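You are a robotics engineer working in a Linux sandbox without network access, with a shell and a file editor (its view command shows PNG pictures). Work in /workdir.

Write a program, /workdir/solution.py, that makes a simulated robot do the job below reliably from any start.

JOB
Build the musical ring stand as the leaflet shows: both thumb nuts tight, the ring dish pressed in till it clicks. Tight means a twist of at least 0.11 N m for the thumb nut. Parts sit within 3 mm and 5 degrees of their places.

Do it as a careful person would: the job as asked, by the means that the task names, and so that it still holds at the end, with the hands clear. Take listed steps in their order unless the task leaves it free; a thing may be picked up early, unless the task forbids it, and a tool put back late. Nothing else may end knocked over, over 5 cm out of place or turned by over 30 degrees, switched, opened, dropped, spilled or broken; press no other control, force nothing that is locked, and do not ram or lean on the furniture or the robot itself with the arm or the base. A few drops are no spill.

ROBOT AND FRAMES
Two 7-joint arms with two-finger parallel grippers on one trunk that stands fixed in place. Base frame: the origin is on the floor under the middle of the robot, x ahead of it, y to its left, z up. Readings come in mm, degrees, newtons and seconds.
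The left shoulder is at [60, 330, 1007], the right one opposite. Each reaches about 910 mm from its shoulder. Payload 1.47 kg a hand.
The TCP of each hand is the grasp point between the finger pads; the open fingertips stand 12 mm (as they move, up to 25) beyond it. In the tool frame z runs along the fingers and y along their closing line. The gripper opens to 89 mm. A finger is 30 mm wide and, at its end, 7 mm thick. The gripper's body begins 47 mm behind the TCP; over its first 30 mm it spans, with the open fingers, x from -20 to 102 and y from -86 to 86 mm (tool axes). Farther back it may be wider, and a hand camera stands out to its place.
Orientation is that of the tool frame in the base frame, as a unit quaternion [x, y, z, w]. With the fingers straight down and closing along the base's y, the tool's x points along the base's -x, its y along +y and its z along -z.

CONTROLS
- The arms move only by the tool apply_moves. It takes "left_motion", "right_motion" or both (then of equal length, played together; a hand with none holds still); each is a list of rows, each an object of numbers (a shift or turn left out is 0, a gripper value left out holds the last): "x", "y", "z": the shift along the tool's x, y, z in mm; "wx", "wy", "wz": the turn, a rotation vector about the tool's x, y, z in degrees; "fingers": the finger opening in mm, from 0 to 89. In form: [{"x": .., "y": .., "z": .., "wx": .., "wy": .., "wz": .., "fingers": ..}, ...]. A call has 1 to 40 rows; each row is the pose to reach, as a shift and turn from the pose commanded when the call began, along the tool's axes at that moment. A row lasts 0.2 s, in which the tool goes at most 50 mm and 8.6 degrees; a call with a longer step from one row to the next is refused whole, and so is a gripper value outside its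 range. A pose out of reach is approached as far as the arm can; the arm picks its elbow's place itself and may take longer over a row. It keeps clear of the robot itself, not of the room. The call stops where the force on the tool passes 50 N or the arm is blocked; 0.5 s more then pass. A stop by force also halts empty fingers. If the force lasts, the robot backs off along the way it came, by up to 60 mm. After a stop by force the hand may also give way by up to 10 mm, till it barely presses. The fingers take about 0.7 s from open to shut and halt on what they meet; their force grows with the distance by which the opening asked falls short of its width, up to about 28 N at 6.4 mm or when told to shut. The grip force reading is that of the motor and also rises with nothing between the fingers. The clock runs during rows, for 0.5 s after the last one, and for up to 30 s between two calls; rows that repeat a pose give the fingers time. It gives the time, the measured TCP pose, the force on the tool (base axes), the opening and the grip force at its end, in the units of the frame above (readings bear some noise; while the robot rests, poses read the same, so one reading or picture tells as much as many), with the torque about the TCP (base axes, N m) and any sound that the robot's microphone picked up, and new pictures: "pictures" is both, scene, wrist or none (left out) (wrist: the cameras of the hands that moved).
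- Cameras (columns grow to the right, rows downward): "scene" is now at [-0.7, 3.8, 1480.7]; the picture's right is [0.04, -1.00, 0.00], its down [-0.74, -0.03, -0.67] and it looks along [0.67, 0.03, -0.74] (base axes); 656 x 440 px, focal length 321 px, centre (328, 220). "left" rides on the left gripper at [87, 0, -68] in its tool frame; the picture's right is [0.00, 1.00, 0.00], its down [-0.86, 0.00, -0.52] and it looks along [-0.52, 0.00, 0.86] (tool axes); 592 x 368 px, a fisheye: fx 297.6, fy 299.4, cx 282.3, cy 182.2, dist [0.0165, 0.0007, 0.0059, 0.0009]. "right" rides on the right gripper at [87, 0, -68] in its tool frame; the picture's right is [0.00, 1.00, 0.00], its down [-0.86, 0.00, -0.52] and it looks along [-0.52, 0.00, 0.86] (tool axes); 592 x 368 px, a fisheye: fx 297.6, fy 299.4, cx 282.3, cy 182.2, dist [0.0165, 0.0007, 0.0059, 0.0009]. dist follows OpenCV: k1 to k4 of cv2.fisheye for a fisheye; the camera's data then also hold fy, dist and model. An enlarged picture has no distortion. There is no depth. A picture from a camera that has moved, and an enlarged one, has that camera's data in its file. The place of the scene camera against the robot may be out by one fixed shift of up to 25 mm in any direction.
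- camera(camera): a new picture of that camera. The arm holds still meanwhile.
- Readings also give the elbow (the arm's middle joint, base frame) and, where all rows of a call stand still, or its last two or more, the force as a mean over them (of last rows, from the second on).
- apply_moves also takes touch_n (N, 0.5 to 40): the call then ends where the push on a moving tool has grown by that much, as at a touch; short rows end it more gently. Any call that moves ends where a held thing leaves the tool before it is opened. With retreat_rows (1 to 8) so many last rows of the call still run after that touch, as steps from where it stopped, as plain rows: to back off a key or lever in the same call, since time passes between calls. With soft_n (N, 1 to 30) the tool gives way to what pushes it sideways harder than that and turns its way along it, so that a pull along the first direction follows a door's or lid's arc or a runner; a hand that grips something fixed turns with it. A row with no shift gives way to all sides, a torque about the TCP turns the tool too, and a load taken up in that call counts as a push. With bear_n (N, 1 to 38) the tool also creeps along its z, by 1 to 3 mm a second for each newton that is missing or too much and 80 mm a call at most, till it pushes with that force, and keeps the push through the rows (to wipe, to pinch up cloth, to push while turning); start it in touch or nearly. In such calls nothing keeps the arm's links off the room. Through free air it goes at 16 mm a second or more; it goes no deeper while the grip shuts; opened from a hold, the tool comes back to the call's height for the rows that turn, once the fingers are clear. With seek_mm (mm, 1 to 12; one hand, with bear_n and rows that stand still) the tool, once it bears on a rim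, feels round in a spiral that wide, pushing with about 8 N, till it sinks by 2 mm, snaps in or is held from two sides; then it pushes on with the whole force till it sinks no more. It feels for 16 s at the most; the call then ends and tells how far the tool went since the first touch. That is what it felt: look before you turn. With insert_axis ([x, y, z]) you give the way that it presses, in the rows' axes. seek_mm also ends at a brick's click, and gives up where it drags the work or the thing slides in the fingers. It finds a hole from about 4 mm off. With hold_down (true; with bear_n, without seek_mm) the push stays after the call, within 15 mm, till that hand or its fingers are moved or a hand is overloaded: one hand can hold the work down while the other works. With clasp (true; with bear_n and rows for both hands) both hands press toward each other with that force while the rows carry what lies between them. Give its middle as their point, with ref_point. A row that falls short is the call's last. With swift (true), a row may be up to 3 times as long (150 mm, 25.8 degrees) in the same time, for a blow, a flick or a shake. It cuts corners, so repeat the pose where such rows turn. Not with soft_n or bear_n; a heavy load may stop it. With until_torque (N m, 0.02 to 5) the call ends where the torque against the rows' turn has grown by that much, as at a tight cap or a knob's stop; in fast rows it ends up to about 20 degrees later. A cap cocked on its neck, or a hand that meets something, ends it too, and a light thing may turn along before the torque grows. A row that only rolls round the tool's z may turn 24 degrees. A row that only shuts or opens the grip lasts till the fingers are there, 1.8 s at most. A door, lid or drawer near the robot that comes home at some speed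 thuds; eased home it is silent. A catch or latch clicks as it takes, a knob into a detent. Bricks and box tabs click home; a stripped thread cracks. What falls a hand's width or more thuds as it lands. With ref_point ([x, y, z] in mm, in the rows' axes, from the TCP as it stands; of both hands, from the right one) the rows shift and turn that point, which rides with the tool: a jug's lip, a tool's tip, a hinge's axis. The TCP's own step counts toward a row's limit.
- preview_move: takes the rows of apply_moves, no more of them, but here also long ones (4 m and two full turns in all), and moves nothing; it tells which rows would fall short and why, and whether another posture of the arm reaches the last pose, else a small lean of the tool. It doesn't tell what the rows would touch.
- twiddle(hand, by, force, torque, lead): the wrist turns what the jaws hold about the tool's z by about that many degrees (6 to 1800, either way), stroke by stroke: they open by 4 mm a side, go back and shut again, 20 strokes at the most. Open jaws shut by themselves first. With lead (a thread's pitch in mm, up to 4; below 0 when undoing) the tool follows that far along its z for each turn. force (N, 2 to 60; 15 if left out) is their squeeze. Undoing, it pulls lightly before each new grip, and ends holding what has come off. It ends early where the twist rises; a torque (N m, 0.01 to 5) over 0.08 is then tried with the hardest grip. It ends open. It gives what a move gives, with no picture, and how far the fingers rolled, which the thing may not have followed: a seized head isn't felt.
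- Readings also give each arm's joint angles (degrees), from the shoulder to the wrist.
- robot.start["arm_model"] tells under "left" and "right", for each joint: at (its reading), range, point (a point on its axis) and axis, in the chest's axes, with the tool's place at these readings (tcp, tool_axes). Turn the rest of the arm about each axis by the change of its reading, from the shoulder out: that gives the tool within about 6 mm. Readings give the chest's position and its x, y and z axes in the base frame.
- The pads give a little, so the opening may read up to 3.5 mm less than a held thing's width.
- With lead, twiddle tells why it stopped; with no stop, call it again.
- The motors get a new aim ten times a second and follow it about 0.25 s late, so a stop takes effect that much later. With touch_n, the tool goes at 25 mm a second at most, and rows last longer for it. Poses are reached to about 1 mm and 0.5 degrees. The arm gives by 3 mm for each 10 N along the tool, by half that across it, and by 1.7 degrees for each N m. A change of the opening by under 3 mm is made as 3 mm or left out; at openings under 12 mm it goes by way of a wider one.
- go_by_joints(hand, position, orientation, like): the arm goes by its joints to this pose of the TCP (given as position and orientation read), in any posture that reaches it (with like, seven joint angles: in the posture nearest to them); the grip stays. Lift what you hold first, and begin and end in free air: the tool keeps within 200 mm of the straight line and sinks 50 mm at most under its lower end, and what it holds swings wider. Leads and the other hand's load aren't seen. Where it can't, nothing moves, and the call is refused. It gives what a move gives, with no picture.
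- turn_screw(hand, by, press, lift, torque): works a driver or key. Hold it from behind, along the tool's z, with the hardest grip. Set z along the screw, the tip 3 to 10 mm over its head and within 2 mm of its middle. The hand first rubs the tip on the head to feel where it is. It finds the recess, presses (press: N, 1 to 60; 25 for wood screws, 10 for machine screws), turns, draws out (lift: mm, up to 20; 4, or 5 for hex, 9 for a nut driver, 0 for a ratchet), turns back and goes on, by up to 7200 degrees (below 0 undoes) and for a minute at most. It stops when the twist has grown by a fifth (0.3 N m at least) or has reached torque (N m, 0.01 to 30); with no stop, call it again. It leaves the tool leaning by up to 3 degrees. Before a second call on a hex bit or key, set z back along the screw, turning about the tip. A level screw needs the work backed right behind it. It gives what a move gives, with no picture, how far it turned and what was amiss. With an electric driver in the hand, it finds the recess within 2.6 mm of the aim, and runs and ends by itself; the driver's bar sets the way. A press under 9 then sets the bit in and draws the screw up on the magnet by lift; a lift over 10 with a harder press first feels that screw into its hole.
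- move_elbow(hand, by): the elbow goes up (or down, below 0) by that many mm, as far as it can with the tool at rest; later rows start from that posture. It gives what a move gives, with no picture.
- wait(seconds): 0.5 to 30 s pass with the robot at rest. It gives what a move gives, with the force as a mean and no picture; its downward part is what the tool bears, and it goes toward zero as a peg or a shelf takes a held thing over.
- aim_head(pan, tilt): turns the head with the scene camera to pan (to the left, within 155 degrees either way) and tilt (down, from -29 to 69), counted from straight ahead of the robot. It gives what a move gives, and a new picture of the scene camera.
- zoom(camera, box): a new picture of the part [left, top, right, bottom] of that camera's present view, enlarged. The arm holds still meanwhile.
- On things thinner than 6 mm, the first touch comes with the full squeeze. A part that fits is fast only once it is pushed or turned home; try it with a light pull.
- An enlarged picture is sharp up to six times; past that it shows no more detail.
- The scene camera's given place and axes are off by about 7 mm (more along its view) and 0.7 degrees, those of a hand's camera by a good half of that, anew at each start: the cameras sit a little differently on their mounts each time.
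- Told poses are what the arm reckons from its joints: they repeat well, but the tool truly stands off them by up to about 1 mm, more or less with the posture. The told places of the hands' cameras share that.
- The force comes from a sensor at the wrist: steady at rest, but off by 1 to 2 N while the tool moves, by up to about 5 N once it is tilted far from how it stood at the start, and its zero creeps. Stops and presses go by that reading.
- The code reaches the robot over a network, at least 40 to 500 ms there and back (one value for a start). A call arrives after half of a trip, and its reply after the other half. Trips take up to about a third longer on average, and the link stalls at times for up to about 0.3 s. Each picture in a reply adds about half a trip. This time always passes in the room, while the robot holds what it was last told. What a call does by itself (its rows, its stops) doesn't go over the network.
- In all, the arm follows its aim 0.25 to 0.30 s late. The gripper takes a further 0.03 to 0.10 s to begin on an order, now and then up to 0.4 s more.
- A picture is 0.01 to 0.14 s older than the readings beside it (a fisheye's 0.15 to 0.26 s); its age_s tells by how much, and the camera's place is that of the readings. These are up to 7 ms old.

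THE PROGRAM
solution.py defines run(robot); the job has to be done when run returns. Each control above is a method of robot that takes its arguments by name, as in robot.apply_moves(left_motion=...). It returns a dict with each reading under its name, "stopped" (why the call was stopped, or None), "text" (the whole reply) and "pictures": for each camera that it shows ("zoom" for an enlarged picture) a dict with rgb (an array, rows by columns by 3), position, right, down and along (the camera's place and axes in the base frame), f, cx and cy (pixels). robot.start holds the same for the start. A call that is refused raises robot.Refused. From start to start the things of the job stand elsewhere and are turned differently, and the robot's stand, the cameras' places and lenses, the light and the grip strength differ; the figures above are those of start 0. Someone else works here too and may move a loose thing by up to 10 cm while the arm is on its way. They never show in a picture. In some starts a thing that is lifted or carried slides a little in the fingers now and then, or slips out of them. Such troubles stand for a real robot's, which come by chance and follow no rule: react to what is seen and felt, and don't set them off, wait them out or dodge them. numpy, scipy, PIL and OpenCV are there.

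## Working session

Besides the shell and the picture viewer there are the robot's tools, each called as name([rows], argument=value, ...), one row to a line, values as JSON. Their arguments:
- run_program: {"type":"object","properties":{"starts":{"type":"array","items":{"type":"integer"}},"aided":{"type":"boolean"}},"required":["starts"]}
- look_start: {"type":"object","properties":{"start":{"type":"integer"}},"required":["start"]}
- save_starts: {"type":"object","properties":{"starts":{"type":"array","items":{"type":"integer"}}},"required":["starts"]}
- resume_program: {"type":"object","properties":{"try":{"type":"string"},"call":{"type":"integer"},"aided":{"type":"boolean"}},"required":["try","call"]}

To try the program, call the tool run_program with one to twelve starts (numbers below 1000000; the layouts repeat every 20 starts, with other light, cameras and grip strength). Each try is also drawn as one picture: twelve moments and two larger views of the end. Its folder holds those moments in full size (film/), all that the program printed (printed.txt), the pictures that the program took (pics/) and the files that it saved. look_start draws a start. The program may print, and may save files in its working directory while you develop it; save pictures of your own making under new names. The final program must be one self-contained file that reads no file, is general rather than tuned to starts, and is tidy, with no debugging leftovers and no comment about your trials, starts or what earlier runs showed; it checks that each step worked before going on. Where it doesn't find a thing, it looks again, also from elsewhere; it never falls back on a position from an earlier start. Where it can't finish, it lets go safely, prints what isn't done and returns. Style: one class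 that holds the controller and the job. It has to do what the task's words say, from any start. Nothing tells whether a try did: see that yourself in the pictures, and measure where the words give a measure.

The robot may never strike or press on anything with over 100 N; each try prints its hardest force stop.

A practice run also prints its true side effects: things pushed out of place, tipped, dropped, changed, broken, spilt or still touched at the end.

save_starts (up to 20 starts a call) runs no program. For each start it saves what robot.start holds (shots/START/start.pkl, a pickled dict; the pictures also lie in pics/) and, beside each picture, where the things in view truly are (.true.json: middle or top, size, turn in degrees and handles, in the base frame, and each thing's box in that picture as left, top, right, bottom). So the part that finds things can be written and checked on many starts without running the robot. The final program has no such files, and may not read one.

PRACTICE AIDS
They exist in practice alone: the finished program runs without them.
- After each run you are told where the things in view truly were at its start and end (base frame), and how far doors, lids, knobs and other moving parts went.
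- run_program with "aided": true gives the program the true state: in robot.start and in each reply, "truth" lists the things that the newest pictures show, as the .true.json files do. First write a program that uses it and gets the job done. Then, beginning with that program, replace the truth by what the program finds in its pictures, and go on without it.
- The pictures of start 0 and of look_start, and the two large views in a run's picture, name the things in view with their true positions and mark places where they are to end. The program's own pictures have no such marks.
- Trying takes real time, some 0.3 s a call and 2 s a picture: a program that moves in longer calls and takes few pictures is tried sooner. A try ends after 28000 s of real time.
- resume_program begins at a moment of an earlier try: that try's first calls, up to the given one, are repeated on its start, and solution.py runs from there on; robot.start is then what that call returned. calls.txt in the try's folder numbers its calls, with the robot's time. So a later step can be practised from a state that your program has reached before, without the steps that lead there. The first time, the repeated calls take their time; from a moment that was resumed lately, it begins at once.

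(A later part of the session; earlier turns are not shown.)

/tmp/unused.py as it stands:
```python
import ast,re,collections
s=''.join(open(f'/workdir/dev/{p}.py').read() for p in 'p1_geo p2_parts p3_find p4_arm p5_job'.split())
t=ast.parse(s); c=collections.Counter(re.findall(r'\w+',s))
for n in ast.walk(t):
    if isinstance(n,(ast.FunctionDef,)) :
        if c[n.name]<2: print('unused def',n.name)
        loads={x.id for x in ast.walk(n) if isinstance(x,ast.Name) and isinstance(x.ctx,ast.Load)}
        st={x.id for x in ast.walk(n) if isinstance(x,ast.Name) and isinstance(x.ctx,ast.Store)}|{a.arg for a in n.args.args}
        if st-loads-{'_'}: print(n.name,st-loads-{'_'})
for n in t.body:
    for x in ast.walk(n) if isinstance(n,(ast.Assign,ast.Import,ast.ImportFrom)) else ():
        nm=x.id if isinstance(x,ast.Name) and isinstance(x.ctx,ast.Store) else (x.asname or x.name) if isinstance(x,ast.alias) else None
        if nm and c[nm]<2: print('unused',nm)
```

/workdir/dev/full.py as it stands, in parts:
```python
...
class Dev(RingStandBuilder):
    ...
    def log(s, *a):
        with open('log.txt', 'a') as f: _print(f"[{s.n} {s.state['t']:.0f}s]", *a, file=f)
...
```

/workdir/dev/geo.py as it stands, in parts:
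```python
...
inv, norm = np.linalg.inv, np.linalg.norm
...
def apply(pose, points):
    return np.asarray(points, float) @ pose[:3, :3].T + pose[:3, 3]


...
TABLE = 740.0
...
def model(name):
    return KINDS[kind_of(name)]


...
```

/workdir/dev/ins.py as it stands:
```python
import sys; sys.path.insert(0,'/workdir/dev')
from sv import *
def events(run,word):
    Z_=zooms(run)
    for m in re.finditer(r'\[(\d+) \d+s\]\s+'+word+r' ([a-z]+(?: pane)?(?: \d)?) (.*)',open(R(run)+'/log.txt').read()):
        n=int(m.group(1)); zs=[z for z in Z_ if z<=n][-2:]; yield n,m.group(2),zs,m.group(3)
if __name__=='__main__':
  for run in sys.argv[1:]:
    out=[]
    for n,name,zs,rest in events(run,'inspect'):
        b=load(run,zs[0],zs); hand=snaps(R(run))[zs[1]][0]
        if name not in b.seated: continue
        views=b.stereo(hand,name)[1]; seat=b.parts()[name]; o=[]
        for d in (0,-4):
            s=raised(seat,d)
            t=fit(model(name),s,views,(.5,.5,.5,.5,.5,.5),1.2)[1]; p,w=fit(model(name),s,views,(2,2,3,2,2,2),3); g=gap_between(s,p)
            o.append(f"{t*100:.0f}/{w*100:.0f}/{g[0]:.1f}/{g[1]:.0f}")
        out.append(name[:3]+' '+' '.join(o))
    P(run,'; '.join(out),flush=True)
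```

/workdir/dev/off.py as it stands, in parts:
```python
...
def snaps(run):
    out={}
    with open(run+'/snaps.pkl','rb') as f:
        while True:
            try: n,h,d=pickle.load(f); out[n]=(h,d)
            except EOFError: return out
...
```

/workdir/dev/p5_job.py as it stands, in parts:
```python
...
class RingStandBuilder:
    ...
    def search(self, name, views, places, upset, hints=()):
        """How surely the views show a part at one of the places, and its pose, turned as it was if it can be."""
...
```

```bash
cd /tmp; cat > /tmp/a9.py <<'E'
import sys; sys.path.insert(0,'/workdir/dev')
from ins import *
for r in sorted(glob.glob('/workdir/runs/0[34]*'))+sorted(glob.glob('/workdir/runs/029*')):
    if not os.path.exists(r+'/log.txt') or not os.path.exists(r+'/snaps.pkl') or int(r.split('start')[-1])<100: continue
    L=open(r+'/log.txt').read().splitlines()
    for i,l in enumerate(L):
        m=re.search(r'Trouble: the (.*) slipped',l)
        if not m: continue
        name=m.group(1); n=[int(x) for ll in L[:i] for x in re.findall(r'^\[(\d+) ',ll)][-1]
        zs=[z for z in snaps(r) if z>n]
        if not zs: continue
        ls=snaps(r)[min(zs)][1].get('last_seen',{}).get(name)
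        f=[re.search(r'hunt %s \[.*?\] True [\d.]+ \[(.*?)\]'%name,ll) for ll in L[i:i+12]]; f=[x for x in f if x]
        if ls is None: continue
        p=apply(ls,model(name)['middle']); q=np.array(f[0].group(1).split(),float) if f else None
        P(r[-12:],name,p.round(),'h',round(p[2]-TABLE),'->',q, None if q is None else round(norm((q-p)[:2])))
E
python3 /tmp/a9.py
```

```text
030_start111 movement [657. 195. 817.] h 77 -> [709. 257. 756.] 81
030_start111 movement [708. 257. 788.] h 48 -> [709. 258. 755.] 1
030_start111 nut 2 [617. -69. 820.] h 80 -> [ 644. -112.  753.] 51
030_start111 nut 2 [ 630. -165.  861.] h 121 -> [ 663. -188.  749.] 40
030_start115 long pane 1 [569. 304. 869.] h 129 -> [539. 401. 769.] 102
034_start117 cover [721. 243. 849.] h 109 -> [726. 246. 747.] 6
034_start117 dish [709.  74. 927.] h 187 -> [726. 131. 766.] 59
034_start117 dish [727. 132. 922.] h 182 -> [790. 245. 766.] 130
034_start118 long pane 2 [434. 346. 796.] h 56 -> [432. 344. 773.] 2
034_start119 nut 1 [495.  -6. 805.] h 65 -> [477.  -6. 753.] 18
034_start119 long pane 1 [617. 252. 825.] h 85 -> [614. 251. 778.] 3
034_start120 cover [737. 292. 849.] h 109 -> [746. 302. 744.] 13
034_start123 plinth [615. -21. 780.] h 40 -> None None
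034_start123 long pane 1 [604. 250. 796.] h 56 -> [605. 249. 773.] 1
034_start123 long pane 1 [604. 250. 795.] h 55 -> [605. 249. 773.] 1
035_start125 short pane 2 [598. 181. 825.] h 85 -> [598. 182. 775.] 1
035_start126 nut 1 [ 702. -315.  869.] h 129 -> [ 655. -378.  748.] 78
035_start126 nut 1 [ 701. -153.  891.] h 151 -> [ 875. -352.  751.] 264
035_start128 long pane 1 [536. 317. 869.] h 129 -> [597. 372. 741.] 82
035_start130 nut 2 [681. -62. 782.] h 42 -> [696. -61. 753.] 15
035_start130 pillar 2 [ 630. -139.  852.] h 112 -> [ 652. -153.  778.] 26
035_start140 cover [759. 227. 777.] h 37 -> [759. 227. 745.] 1
042_start152 movement [581. 163. 778.] h 38 -> [581. 165. 753.] 2
042_start152 nut 2 [686. 172. 782.] h 42 -> [687. 201. 746.] 29
042_start152 nut 2 [658. 177. 769.] h 29 -> [617. 153. 746.] 47
042_start152 nut 2 [638. 129. 791.] h 51 -> [648. 139. 750.] 14
042_start153 cover [576. 177. 848.] h 108 -> [612. 242. 758.] 74Traceback (most recent call last):
  File "/tmp/a9.py", line 15, in <module>
    p=apply(ls,model(name)['middle']); q=np.array(f[0].group(1).split(),float) if f else None
  File "/workdir/dev/full.py", line 57, in apply
    return np.asarray(points, float) @ pose[:3, :3].T + pose[:3, 3]
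                                       ~~~~^^^^^^^^
IndexError: too many indices for array: array is 1-dimensional, but 2 were indexed
```

```bash
cd /workdir; ls; ls dev; cat dev/final.sh; wc -l dev/p*.py
```

```text
dev
log.txt
pics
runs
shots
solution.py
start0
bak10
bak6
bak7
bak8
bak9
cals.pkl
devv.py
e1.py
e2.py
e3.py
e4.py
e5.py
ed.py
final.sh
full.py
geo.py
ht.py
hunts.py
ins.py
kin0.py
lay
lib0.py
mc.py
mk.sh
mkres.py
mont.py
off.py
p1_geo.py
p2_parts.py
p3_find.py
p4_arm.py
p5_job.py
res.pkl
s0027_precover.pkl
s0027_predish.pkl
s0712_precover.pkl
sim.py
sv.py
tail.py
x1.py
x2.py
x3.py
x4.py
x5.py
x6.py
x7.py
#!/bin/sh
cd /workdir/dev
cat p1_geo.py p2_parts.py p3_find.py p4_arm.py p5_job.py > ../solution.py
printf '\n\ndef run(robot):\n    RingStandBuilder(robot).build()\n' >> ../solution.py
   342 dev/p1_geo.py
   118 dev/p2_parts.py
   250 dev/p3_find.py
   306 dev/p4_arm.py
  1115 dev/p5_job.py
  2131 total
```

```bash
cd /workdir; sh dev/final.sh; python3 /tmp/unused.py; awk 'length>120' solution.py | wc -l; wc -l solution.py; sed -n 1,470p solution.py
```

```text
unused def __init__
unused def build
0
2135 solution.py
"""Builds the musical ring stand with two arms, going by the hands' cameras and by touch.

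Parts are found by fitting models of their edges to enlarged pictures. Grasps, and the regrasps or handovers that
they call for, are planned over a height map of the table. Each part is lined up over its seat with both cameras,
lowered by feel and inspected. A part that slips or is moved is looked for and picked up again.

Lengths are in mm and angles in degrees. A pose is a 4 x 4 matrix, in the base frame unless said otherwise.
"""
import contextlib
import functools
import itertools

import cv2
import numpy as np
from scipy import ndimage
from scipy.spatial import ConvexHull, KDTree, distance_matrix
from scipy.spatial.transform import Rotation

X, Y, Z = np.eye(3)
RED, BRASS, WOOD, GREY, WHITE, CLEAR = range(6)
inv, norm = np.linalg.inv, np.linalg.norm


# Poses and solids

def turn(axis, degrees):
    return Rotation.from_rotvec(np.radians(degrees) * np.asarray(axis, float)).as_matrix()


def frame(position=(0, 0, 0), rotation=np.eye(3)):
    pose = np.eye(4)
    pose[:3, :3], pose[:3, 3] = rotation, position
    return pose


def flat(x, y, z, yaw=0.0):
    """An upright pose."""
    return frame((x, y, z), turn(Z, yaw))


def heading(pose):
    """The yaw of a pose's x axis."""
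    return np.degrees(np.arctan2(pose[1, 0], pose[0, 0]))


def twist(step):
    """The pose of a shift (mm) and a rotation vector (degrees)."""
    return frame(step[:3], Rotation.from_rotvec(step[3:], degrees=True).as_matrix())


def untwist(pose):
    """The shift and the rotation vector of a pose."""
    return np.r_[pose[:3, 3], Rotation.from_matrix(pose[:3, :3]).as_rotvec(degrees=True)]


def apply(pose, points):
    return np.asarray(points, float) @ pose[:3, :3].T + pose[:3, 3]


def box(x0, x1, y0, y1, z0, z1):
    return np.array([(x, y, z) for x in (x0, x1) for y in (y0, y1) for z in (z0, z1)], float)


def ring(radius, z, x=0.0, y=0.0, sides=24):
    angle = (np.arange(sides) + 0.5) * 2 * np.pi / sides
    return np.c_[x + radius * np.cos(angle), y + radius * np.sin(angle), np.full(sides, z)]


def lathe(*profile, x=0.0, y=0.0, sides=24):
    """The corners of a convex solid of revolution, from its (radius, z) pairs."""
    return np.vstack([ring(radius, z, x, y, sides) for radius, z in profile])


def square(half, z, x=0.0, y=0.0):
    return ring(half * np.sqrt(2), z, x, y, 4)


def build_shape(solids, marks=(), spacing=2.0):
    """A part's model: convex solids with their colours, and outlines (with normals) on their faces."""
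    edges, faces, hulls = [], [], []
    chance = np.random.default_rng(0)

    def add_edge(a, b, side_a, side_b, sharp):
        count = max(1, round(norm(b - a) / spacing))
        for share in (np.arange(count) + 0.5) / count:
            edges.append(np.r_[a + share * (b - a), (b - a) / norm(b - a), side_a, side_b, sharp])

    for points, colour in solids:
        hull = ConvexHull(points)
        middle = points.mean(axis=0)
        hulls.append((np.unique(hull.equations.round(5), axis=0), middle, norm(points - middle, axis=1).max()))
        for i, (corners, neighbours) in enumerate(zip(hull.simplices, hull.neighbors)):
            normal = hull.equations[i, :3]
            for k, j in enumerate(neighbours):
                bend = normal @ hull.equations[j, :3]
                if j > i and bend < 0.9999:
                    add_edge(*points[np.delete(corners, k)], normal, hull.equations[j, :3], bend < 0.6)
            a, b, c = points[corners]
            count = chance.poisson(norm(np.cross(b - a, c - a)) / (8 * spacing ** 2))
            faces += [np.r_[mix @ points[corners], normal, colour] for mix in chance.dirichlet((1, 1, 1), count)]
    for outline, normal in marks:
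        for a, b in zip(outline, np.roll(outline, -1, axis=0)):
            add_edge(a, b, normal, normal, True)
    return {"edges": np.array(edges), "faces": np.array(faces), "hulls": hulls,
            "solids": [points for points, _ in solids], "corners": np.vstack([points for points, _ in solids])}


def joined(pieces):
    """One model made of several, each given with its pose."""
    edges, faces, hulls, solids = [], [], [], []
    for shape, pose in pieces:
        for rows, whole in ((shape["edges"], edges), (shape["faces"], faces)):
            directions = (rows[:, 3:-1].reshape(len(rows), -1, 3) @ pose[:3, :3].T).reshape(len(rows), -1)
            whole.append(np.c_[apply(pose, rows[:, :3]), directions, rows[:, -1]])
        hulls += [(planes @ inv(pose), apply(pose, middle), radius) for planes, middle, radius in shape["hulls"]]
        solids += [apply(pose, corners) for corners in shape["solids"]]
    return {"edges": np.vstack(edges), "faces": np.vstack(faces), "hulls": hulls, "solids": solids,
            "corners": np.vstack(solids)}


# Fitting models to pictures

def hidden(points, eye, hulls, margin=-0.1):
    """Which points are screened from the eye by the hulls, grown by the margin."""
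    screened = np.zeros(len(points), bool)
    rays = (points - eye) / norm(points - eye, axis=1)[:, None]
    for planes, middle, radius in hulls:
        near = ~screened & ((middle - eye) @ (middle - eye) - (rays @ (middle - eye)) ** 2 < (radius + 3) ** 2)
        outside = points[near] @ planes[:, :3].T + planes[:, 3] - margin
        rate = (eye - points[near]) @ planes[:, :3].T
        reach = -outside / np.where(np.abs(rate) < 1e-9, 1e-9, rate)
        enter = np.where(rate <= -1e-9, reach, 0).max(axis=1, initial=0)
        screened[near] = enter < np.where(rate > -1e-9, reach, 1).min(axis=1, initial=1)
    return screened


def project(view, points):
    """The pixels at which points show in a view."""
    local = (np.asarray(points, float) - view["camera"][:3, 3]) @ view["camera"][:3, :3]
    return view["centre"] + view["f"] * local[..., :2] / np.maximum(local[..., 2:], 1.0)


def on_level(view, pixels, height):
    """Where the rays through the pixels meet a level plane."""
    pixels = np.atleast_2d(pixels)
    rays = np.c_[(pixels - view["centre"]) / view["f"], np.ones(len(pixels))] @ view["camera"][:3, :3].T
    eye = view["camera"][:3, 3]
    return eye + rays * ((height - eye[2]) / rays[:, 2:])


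def sample(image, pixels):
    grid = np.ascontiguousarray(pixels, np.float32)
    return cv2.remap(image, grid, None, cv2.INTER_LINEAR, borderMode=cv2.BORDER_REPLICATE)


def gradients(image):
    """How a picture changes to the right and downward."""
    return [cv2.Sobel(image, cv2.CV_32F, dx, 1 - dx, scale=0.125) for dx in (1, 0)]


def in_sight(shape, pose, view, points):
    """Which of the part's points lie in the picture, screened neither by itself nor by anything known."""
    eye = view["camera"][:3, 3]
    world = apply(pose, points)
    pixels = project(view, world)
    seen = ((pixels > 3) & (pixels < np.array(view["image"].shape[1::-1]) - 4)).all(axis=1)
    seen[seen] = ~hidden(points[seen], apply(inv(pose), eye), shape["hulls"])
    for screen, place, margin in view["screens"]:
        outline = project(view, apply(place, screen["corners"]))
        behind = seen & ((pixels > outline.min(axis=0) - 30) & (pixels < outline.max(axis=0) + 30)).all(axis=1)
        if behind.any():
            back = inv(place)
            seen[behind] = ~hidden(apply(back, world[behind]), apply(back, eye), screen["hulls"], margin)
    return seen


def visible_edges(shape, pose, view):
    """The part's edge points that show in a view, with their pixels and normals in the picture."""
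    edges = shape["edges"]
    sight = apply(inv(pose), view["camera"][:3, 3]) - edges[:, :3]
    front_a, front_b = ((edges[:, k:k + 3] * sight).sum(axis=1) > 0 for k in (6, 9))
    edges = edges[np.where(edges[:, 12] > 0, front_a | front_b, front_a != front_b)]
    edges = edges[in_sight(shape, pose, view, edges[:, :3])]
    pixels = project(view, apply(pose, edges[:, :3]))
    along = project(view, apply(pose, edges[:, :3] + 0.1 * edges[:, 3:6])) - pixels
    return edges[:, :3], pixels, along[:, ::-1] * (1, -1) / np.maximum(norm(along, axis=1), 1e-9)[:, None]


def match_edges(view, pixels, normals, reach):
    """For each pixel, how far along its normal the clearest edge that runs the same way lies, and its strength."""
    steps = np.arange(-round(2 * reach) - 2, round(2 * reach) + 3) * 0.5
    line, aside = pixels[:, None] + steps[:, None] * normals[:, None], normals[:, None, ::-1] * (0.5, -0.5)
    one, other = sample(view["image"], line + aside), sample(view["image"], line - aside)
    profile = (one + other) / 2
    slope = norm(profile[:, 2:] - profile[:, :-2], axis=2)
    slope *= (slope ** 2 / (slope ** 2 + norm(one - other, axis=2)[:, 1:-1] ** 2 + 1e-6)) ** 4
    inner, steps = slope[:, 1:-1], steps[2:-2]
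    peak = (inner >= slope[:, :-2]) & (inner >= slope[:, 2:])
    best = np.argmax(peak * np.sqrt(inner) * np.exp(-(steps / reach) ** 2), axis=1)
    rows = np.arange(len(best))
    before, top, after = (slope[rows, best + k] for k in range(3))
    fine = 0.25 * (after - before) / np.maximum(2 * top - before - after, 1e-6)
    return steps[best] + np.clip(fine, -0.25, 0.25), top * peak[rows, best]


def fit(shape, pose, views, spread, reach=4.0, axes=None):
    """Refines a part's pose on the edges in the views.

    The spread (mm and degrees, along and about the axes of a frame) tells how far it may be out; the reach
    (mm) how far to look for edges. Gives the pose and the share of the edges that were found in place.
    """
    axes = pose if axes is None else axes
    within = inv(axes) @ pose
    free = np.diag(np.asarray(spread, float))[np.asarray(spread) > 0]
    state = np.zeros(len(free))
    share = 0.0
    for width in reach * np.array([1, 1, 0.7, 0.5, 0.35, 0.2, 0, 0]):
        now = axes @ twist(state @ free) @ within
        nudged = [axes @ twist(state @ free + 1e-3 * row) @ within for row in free]
        slopes, gaps, weights, found = [], [], [], []
        for view in views:
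            points, pixels, normals = visible_edges(view.get("shape", shape), now, view)
            if len(points) < 8:
                continue
            scale = view["f"] / norm(now[:3, 3] - view["camera"][:3, 3])
            span = max(2.0, max(width, 0.6) * scale)
            gap, strength = match_edges(view, pixels, normals, span)
            slopes.append(np.stack([((project(view, apply(other, points)) - pixels) * normals).sum(axis=1) * 1e3
                                    for other in nudged], axis=1))
            gaps.append(gap)
            weights.append(np.c_[np.clip(strength / 6 - 0.3, 0, 1), np.full(len(gap), 0.3 * span)])
            found.append((strength > 3) & (np.abs(gap) < max(1.3, 0.4 * scale)))
        if not gaps:
            return now, 0.0
        slopes, gaps, (clear, noise) = np.vstack(slopes), np.concatenate(gaps), np.vstack(weights).T
        step = np.zeros(len(free))
        for _ in range(6):
            weight = clear / (1 + ((gaps - slopes @ step) / noise) ** 2) / (10 * noise ** 2)
            step = np.linalg.solve((slopes.T * weight) @ slopes + np.eye(len(free)),
                                   (slopes.T * weight) @ gaps - state)
        state += step
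        share = np.concatenate(found).mean()
    return axes @ twist(state @ free) @ within, share


def colour_maps(image, white):
    """How well each pixel suits each of the colours, from -1 to 1. A glare suits none and speaks against none."""
    red, green, blue = np.moveaxis(image / white, 2, 0)
    warmth, redness = (red - blue) / (red + 0.04), (red - green) / (red + 0.04)
    cream = cv2.GaussianBlur(warmth + 0.12 * green, (0, 0), 1)
    greyish = (np.abs(warmth) < 0.1) & (green > 0.5)
    cream -= np.median(cream[greyish]) if greyish.any() else 0.12

    def ramp(value, low, high):
        return np.clip(2 * (value - low) / (high - low) - 1, -1, 1)

    reddish = ramp(redness - 0.52 * warmth, 0.015, 0.055)
    maps = {RED: reddish,
            BRASS: ramp(warmth - 1.7 * redness, 0.04, 0.18),
            WOOD: np.minimum(ramp(warmth, 0.15, 0.3), ramp(warmth - 1.7 * redness, 0, 0.05)),
            GREY: ramp(warmth, 0.35, 0.15),
            WHITE: np.min([ramp(cream, 0.02, 0.08), ramp(warmth, 0.3, 0.2), ramp(green, 0.4, 0.6), -reddish], axis=0),
            CLEAR: np.zeros_like(warmth)}
    return np.stack([maps[colour] * (image.min(axis=2) < 235) for colour in sorted(maps)]).astype(np.float32)


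def edge_maps(view, slack, point):
    """How near each pixel is to an edge, for eight directions of its normal; the slack is in mm at a point."""
    blur = max(1, round(slack * view["f"] / norm(point - view["camera"][:3, 3])))
    if blur not in view["edge maps"]:
        across, down = gradients(view["image"])
        whole = np.sqrt((across ** 2 + down ** 2).sum(axis=2)) + 1e-6
        strength = np.clip(whole / 5 - 0.3, 0, 1) * view.get("mask", 1)
        kernel = cv2.getStructuringElement(cv2.MORPH_ELLIPSE, (2 * round(blur * 0.6) + 1,) * 2)
        maps = []
        for angle in np.arange(8) * np.pi / 8:
            aligned = norm(across * np.float32(np.cos(angle)) + down * np.float32(np.sin(angle)), axis=2) / whole
            maps.append(cv2.GaussianBlur(cv2.dilate(strength * aligned ** 8, kernel), (0, 0), blur * 0.6))
        view["edge maps"].clear()
        view["edge maps"][blur] = np.stack(maps)
    return view["edge maps"][blur]


def visible_faces(shape, pose, view):
    """The places and colours of the part's face points that show in a view."""
    faces = shape["faces"]
    sight = apply(inv(pose), view["camera"][:3, 3]) - faces[:, :3]
    faces = faces[((faces[:, 3:6] * sight).sum(axis=1) > 0.3 * norm(sight, axis=1)) & (faces[:, 6] != CLEAR)]
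    faces = faces[::max(1, len(faces) // 200)]
    faces = faces[in_sight(shape, pose, view, faces[:, :3])]
    return apply(pose, faces[:, :3]), faces[:, 6].astype(int)


def look_up(maps, layers, pixels):
    """The values that some layers of a stack of maps have at the pixels."""
    columns = np.clip(np.rint(pixels[..., 0]).astype(int), 0, maps.shape[2] - 1)
    rows = np.clip(np.rint(pixels[..., 1]).astype(int), 0, maps.shape[1] - 1)
    return maps[layers, rows, columns]


def colour_agreement(shape, pose, view, shifts=np.zeros(3)):
    """How well a view's colours suit a part, for each of the shifts."""
    spots, colours = visible_faces(shape, pose, view)
    pixels = project(view, spots + shifts[..., None, :])
    return look_up(view["colours"], colours, pixels).sum(axis=-1) / max(1, len(spots))


def edge_agreement(shape, pose, view, shifts, slack):
    """How well a view's edges suit a part to within the slack (mm), for each of the shifts."""
    points, _, normals = visible_edges(shape, pose, view)
    some = slice(None, None, max(1, len(points) // 200))
    layers = np.rint(np.arctan2(normals[some, 1], normals[some, 0]) * 8 / np.pi).astype(int) % 8
    pixels = project(view, apply(pose, points[some]) + shifts[:, None])
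    maps = edge_maps(view, slack, apply(pose, shape["corners"].mean(axis=0)))
    return look_up(maps, layers, pixels).sum(axis=1) / max(20, len(layers))


def sweep(shape, poses, views, shifts, slack):
    """Tries each pose at each shift (mm), and gives each at its best shift, the best first."""
    ranked = []
    for pose in poses:
        scores = sum(edge_agreement(shape, pose, view, shifts, slack) for view in views)
        scores += 0.4 * sum(colour_agreement(shape, pose, view, shifts) for view in views)
        ranked.append((-scores.max(), frame(shifts[scores.argmax()]) @ pose))
    return [pose for _, pose in sorted(ranked, key=lambda entry: entry[0])]


def locate(shape, pose, views, spread, axes):
    """Like fit, for a part that may be out by up to three times the spread."""
    counts = np.where(np.array(spread) >= 2, np.round(3 * np.array(spread) / (0.8, 0.8, 0.8, 3, 3, 3)), 0)
    lines = [np.linspace(-3, 3, int(2 * count + 1)) * size if count else [0] for size, count in zip(spread, counts)]
    shifts = np.array(list(itertools.product(*lines[:3]))) @ axes[:3, :3].T
    poses = [axes @ twist(np.r_[0, 0, 0, turns]) @ inv(axes) @ pose for turns in itertools.product(*lines[3:])]
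    fits = [fit(shape, start, views, spread, 2.5, start @ inv(pose) @ axes)
            for start in (pose, sweep(shape, poses, views, shifts, 0.8)[0])]
    return fits[0] if fits[0][1] > fits[1][1] - 0.02 else fits[1]


def grid(radius, step, first=X, second=Y):
    """Shifts that fill a disc in the plane of two directions."""
    line = step * np.arange(-int(radius / step), int(radius / step) + 1)
    return np.array([a * first + b * second for a in line for b in line if np.hypot(a, b) <= radius])


# The parts of the kit

TABLE = 740.0
PLINTH_TOP = 21.0
EAR = 4.0
TENON = 10.0
PILLAR_BODY = 55.0
STUDS = (-37.0, 37.0)
CORNERS = [(x, y) for x in (-58.0, 58.0) for y in (-43.0, 43.0)]


def plinth_shape():
    studs = [(lathe((2.5, PLINTH_TOP), (2.5, 34), x=x, sides=12), GREY) for x in STUDS]
    return build_shape([(box(-75, 75, -60, 60, 3, PLINTH_TOP), RED), (box(-50, 50, -35, 35, 0, 3), CLEAR)] + studs,
                       [(square(5.5, PLINTH_TOP, x, y), Z) for x, y in CORNERS])


def movement_shape():
    drum = lathe((5.55, -9.6), (5.55, 22.1))[:, [2, 0, 1]] + (0, 14.6, 13.8)
    return build_shape([(box(-46, 46, -9.7, 9.7, 0, EAR), GREY), (box(-23.5, 23.5, -21, 21, 0, 7.4), GREY),
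                        (box(-20, 21.5, -20.6, -8.6, 7.4, 16.1), GREY), (lathe((5.8, 7.4), (5.8, 18.3)), BRASS),
                        (lathe((6.45, 7.4), (6.45, 19), x=-16.6, y=13.5), GREY), (drum, BRASS)],
                       [(ring(3.5, EAR, x, sides=16), Z) for x in STUDS] + [(ring(4.6, 18.3), Z)]
                       + [(ring(2.65, 17.6, x, -14.6, 12), Z) for x in (-10, 13)], spacing=1.5)


def nut_shape():
    return build_shape([(lathe((7, 0), (7, 16)), BRASS), (lathe((10.4, 16), (10.4, 27)), BRASS)],
                       [(ring(4.15, 27), Z), (ring(4.15, 0), -Z)], spacing=1.0)


def pillar_shape():
    top = TENON + PILLAR_BODY
    posts = [(np.vstack([square(2.93, TENON, x, y), square(2.93, top - 3, x, y), square(1.78, top, x, y)]), BRASS)
             for x in (-5.57, 5.57) for y in (-5.57, 5.57)]
    return build_shape(posts + [(box(-4.5, 4.5, -4.5, 4.5, TENON, top), BRASS),
                                (np.vstack([square(3, 0), square(5, 2), square(5, TENON)]), BRASS),
                                (lathe((3, top), (3, 75), (0.95, 77), sides=12), BRASS)], spacing=1.5)


def pane_shape(length):
    half, bar = length / 2, 5.5
    return build_shape([(box(-half, bar - half, -2, 2, 0, 54), BRASS), (box(half - bar, half, -2, 2, 0, 54), BRASS),
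                        (box(bar - half, half - bar, -2, 2, 54 - bar, 54), BRASS),
                        (box(bar - half, half - bar, -2, 2, 0, bar), BRASS),
                        (box(bar - half, half - bar, -1.9, 1.9, bar, 54 - bar), CLEAR)])


def cover_shape():
    return build_shape([(box(-73, 73, -58, 58, 0, 8), RED), (lathe((13.8, 8), (13.8, 22)), BRASS)],
                       [(ring(4.2, 8, x, y, 12), Z) for x, y in CORNERS] + [(ring(5.5, 22, sides=16), Z)])


def dish_shape():
    shape = build_shape([(lathe((1, 0), (2.5, 2.5), (2.5, 71), sides=12), CLEAR),
                         (lathe((10, 71), (27, 74), (27.5, 76), sides=36), WHITE),
                         (lathe((27.5, 76), (27.5, 78.3), sides=36), BRASS),
                         (lathe((7.7, 78.3), (7.9, 94.7), (3.2, 118), (1.8, 120)), WHITE)], spacing=1.5)
    faces_up = shape["faces"][:, 5] > 0.99
    shape["faces"][faces_up, 6] = WHITE
    return shape


def block_shape(length, width, height):
    return build_shape([(box(-length / 2, length / 2, -width / 2, width / 2, 0, height), WOOD)], spacing=3)


def describe(shape, colour, middle, size, rests, twins):
    """A kind of part: its shape, the colour to look for, where that lies and how wide.

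    Each way of resting is a rotation vector with the range of yaws that look different. The twins are the
    turns about its middle that leave the part looking the same.
    """
    poses, middle = [], np.array(middle, float)
    for tip, yaws in rests:
        pose = twist(np.r_[0, 0, 0, tip]) @ frame(-middle)
        pose[2, 3] += TABLE - apply(pose, shape["corners"])[:, 2].min()
        poses.append((pose, yaws))
    return {**shape, "colour": colour, "middle": middle, "size": size, "rests": poses, "sketches": {},
            "twins": np.array([frame(middle) @ twist(np.r_[0, 0, 0, twin]) @ frame(-middle) for twin in twins])}


def spins(step):
    """Rotation vectors for a full turn about z, in steps."""
    return np.outer(range(0, 360, step), Z)


LEVEL = [(0 * Y, 180)]
PANE_RESTS = [(tip, 360) for tip in (90 * X, 0 * Y, -90 * X, 90 * Y)]
PANE_TWINS = [0 * Z, 180 * Z, 180 * X, 180 * Y]
KINDS = {
    "plinth": describe(plinth_shape(), RED, (0, 0, 21), 120, LEVEL, spins(180)),
    "cover": describe(cover_shape(), RED, (0, 0, 8), 120, LEVEL, spins(180)),
    "pane holder": describe(block_shape(220, 105, 18), WOOD, (0, 0, 18), 200, LEVEL, spins(360)),
    "pillar holder": describe(block_shape(270, 60, 34), WOOD, (0, 0, 34), 240, LEVEL, spins(360)),
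    "movement": describe(movement_shape(), BRASS, (4, 9, 17), 36, [(0 * Y, 360)], spins(360)),
    "nut": describe(nut_shape(), BRASS, (0, 0, 13.5), 22, [(77.5 * Y, 360), (0 * Y, 0), (180 * Y, 0)], spins(2)),
    "dish": describe(dish_shape(), WHITE, (0, 0, 77), 90, [(121 * Y, 360), (72 * Y, 360)], spins(2)),
    "pillar": describe(pillar_shape(), BRASS, (0, 0, 38), 40, [(90 * Y, 360), (0 * Y, 90)], spins(90)),
    "long pane": describe(pane_shape(105), BRASS, (0, 0, 27), 90, PANE_RESTS, PANE_TWINS),
    "short pane": describe(pane_shape(75), BRASS, (0, 0, 27), 75, PANE_RESTS, PANE_TWINS),
}
RACKS = {
    "pane holder": {"long pane 1": flat(-45, 22, 7), "long pane 2": flat(-45, -22, 7),
                    "short pane 1": flat(82.4, 0, 7, 90), "short pane 2": flat(42.3, 0, 7, 90)},
    "pillar holder": {f"pillar {k + 1}": flat(-110.5 + 46 * k, 0, 24) for k in range(4)},
}
LOOSE = ["plinth", "cover", "pane holder", "pillar holder", "movement", "nut 1", "nut 2", "dish"]


def kind_of(name):
    return name.rstrip(" 1234")


def model(name):
    return KINDS[kind_of(name)]


# Finding parts

SIGHTS = np.array([(np.sqrt(1 - z * z) * np.cos(2.4 * k), np.sqrt(1 - z * z) * np.sin(2.4 * k), z)
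                   for k, z in enumerate(np.linspace(-0.997, 0.997, 320))])


def unexplained(view, margin):
    """A mask of the picture: what lies more than the margin (pixels) from all that is known to be in it."""
```

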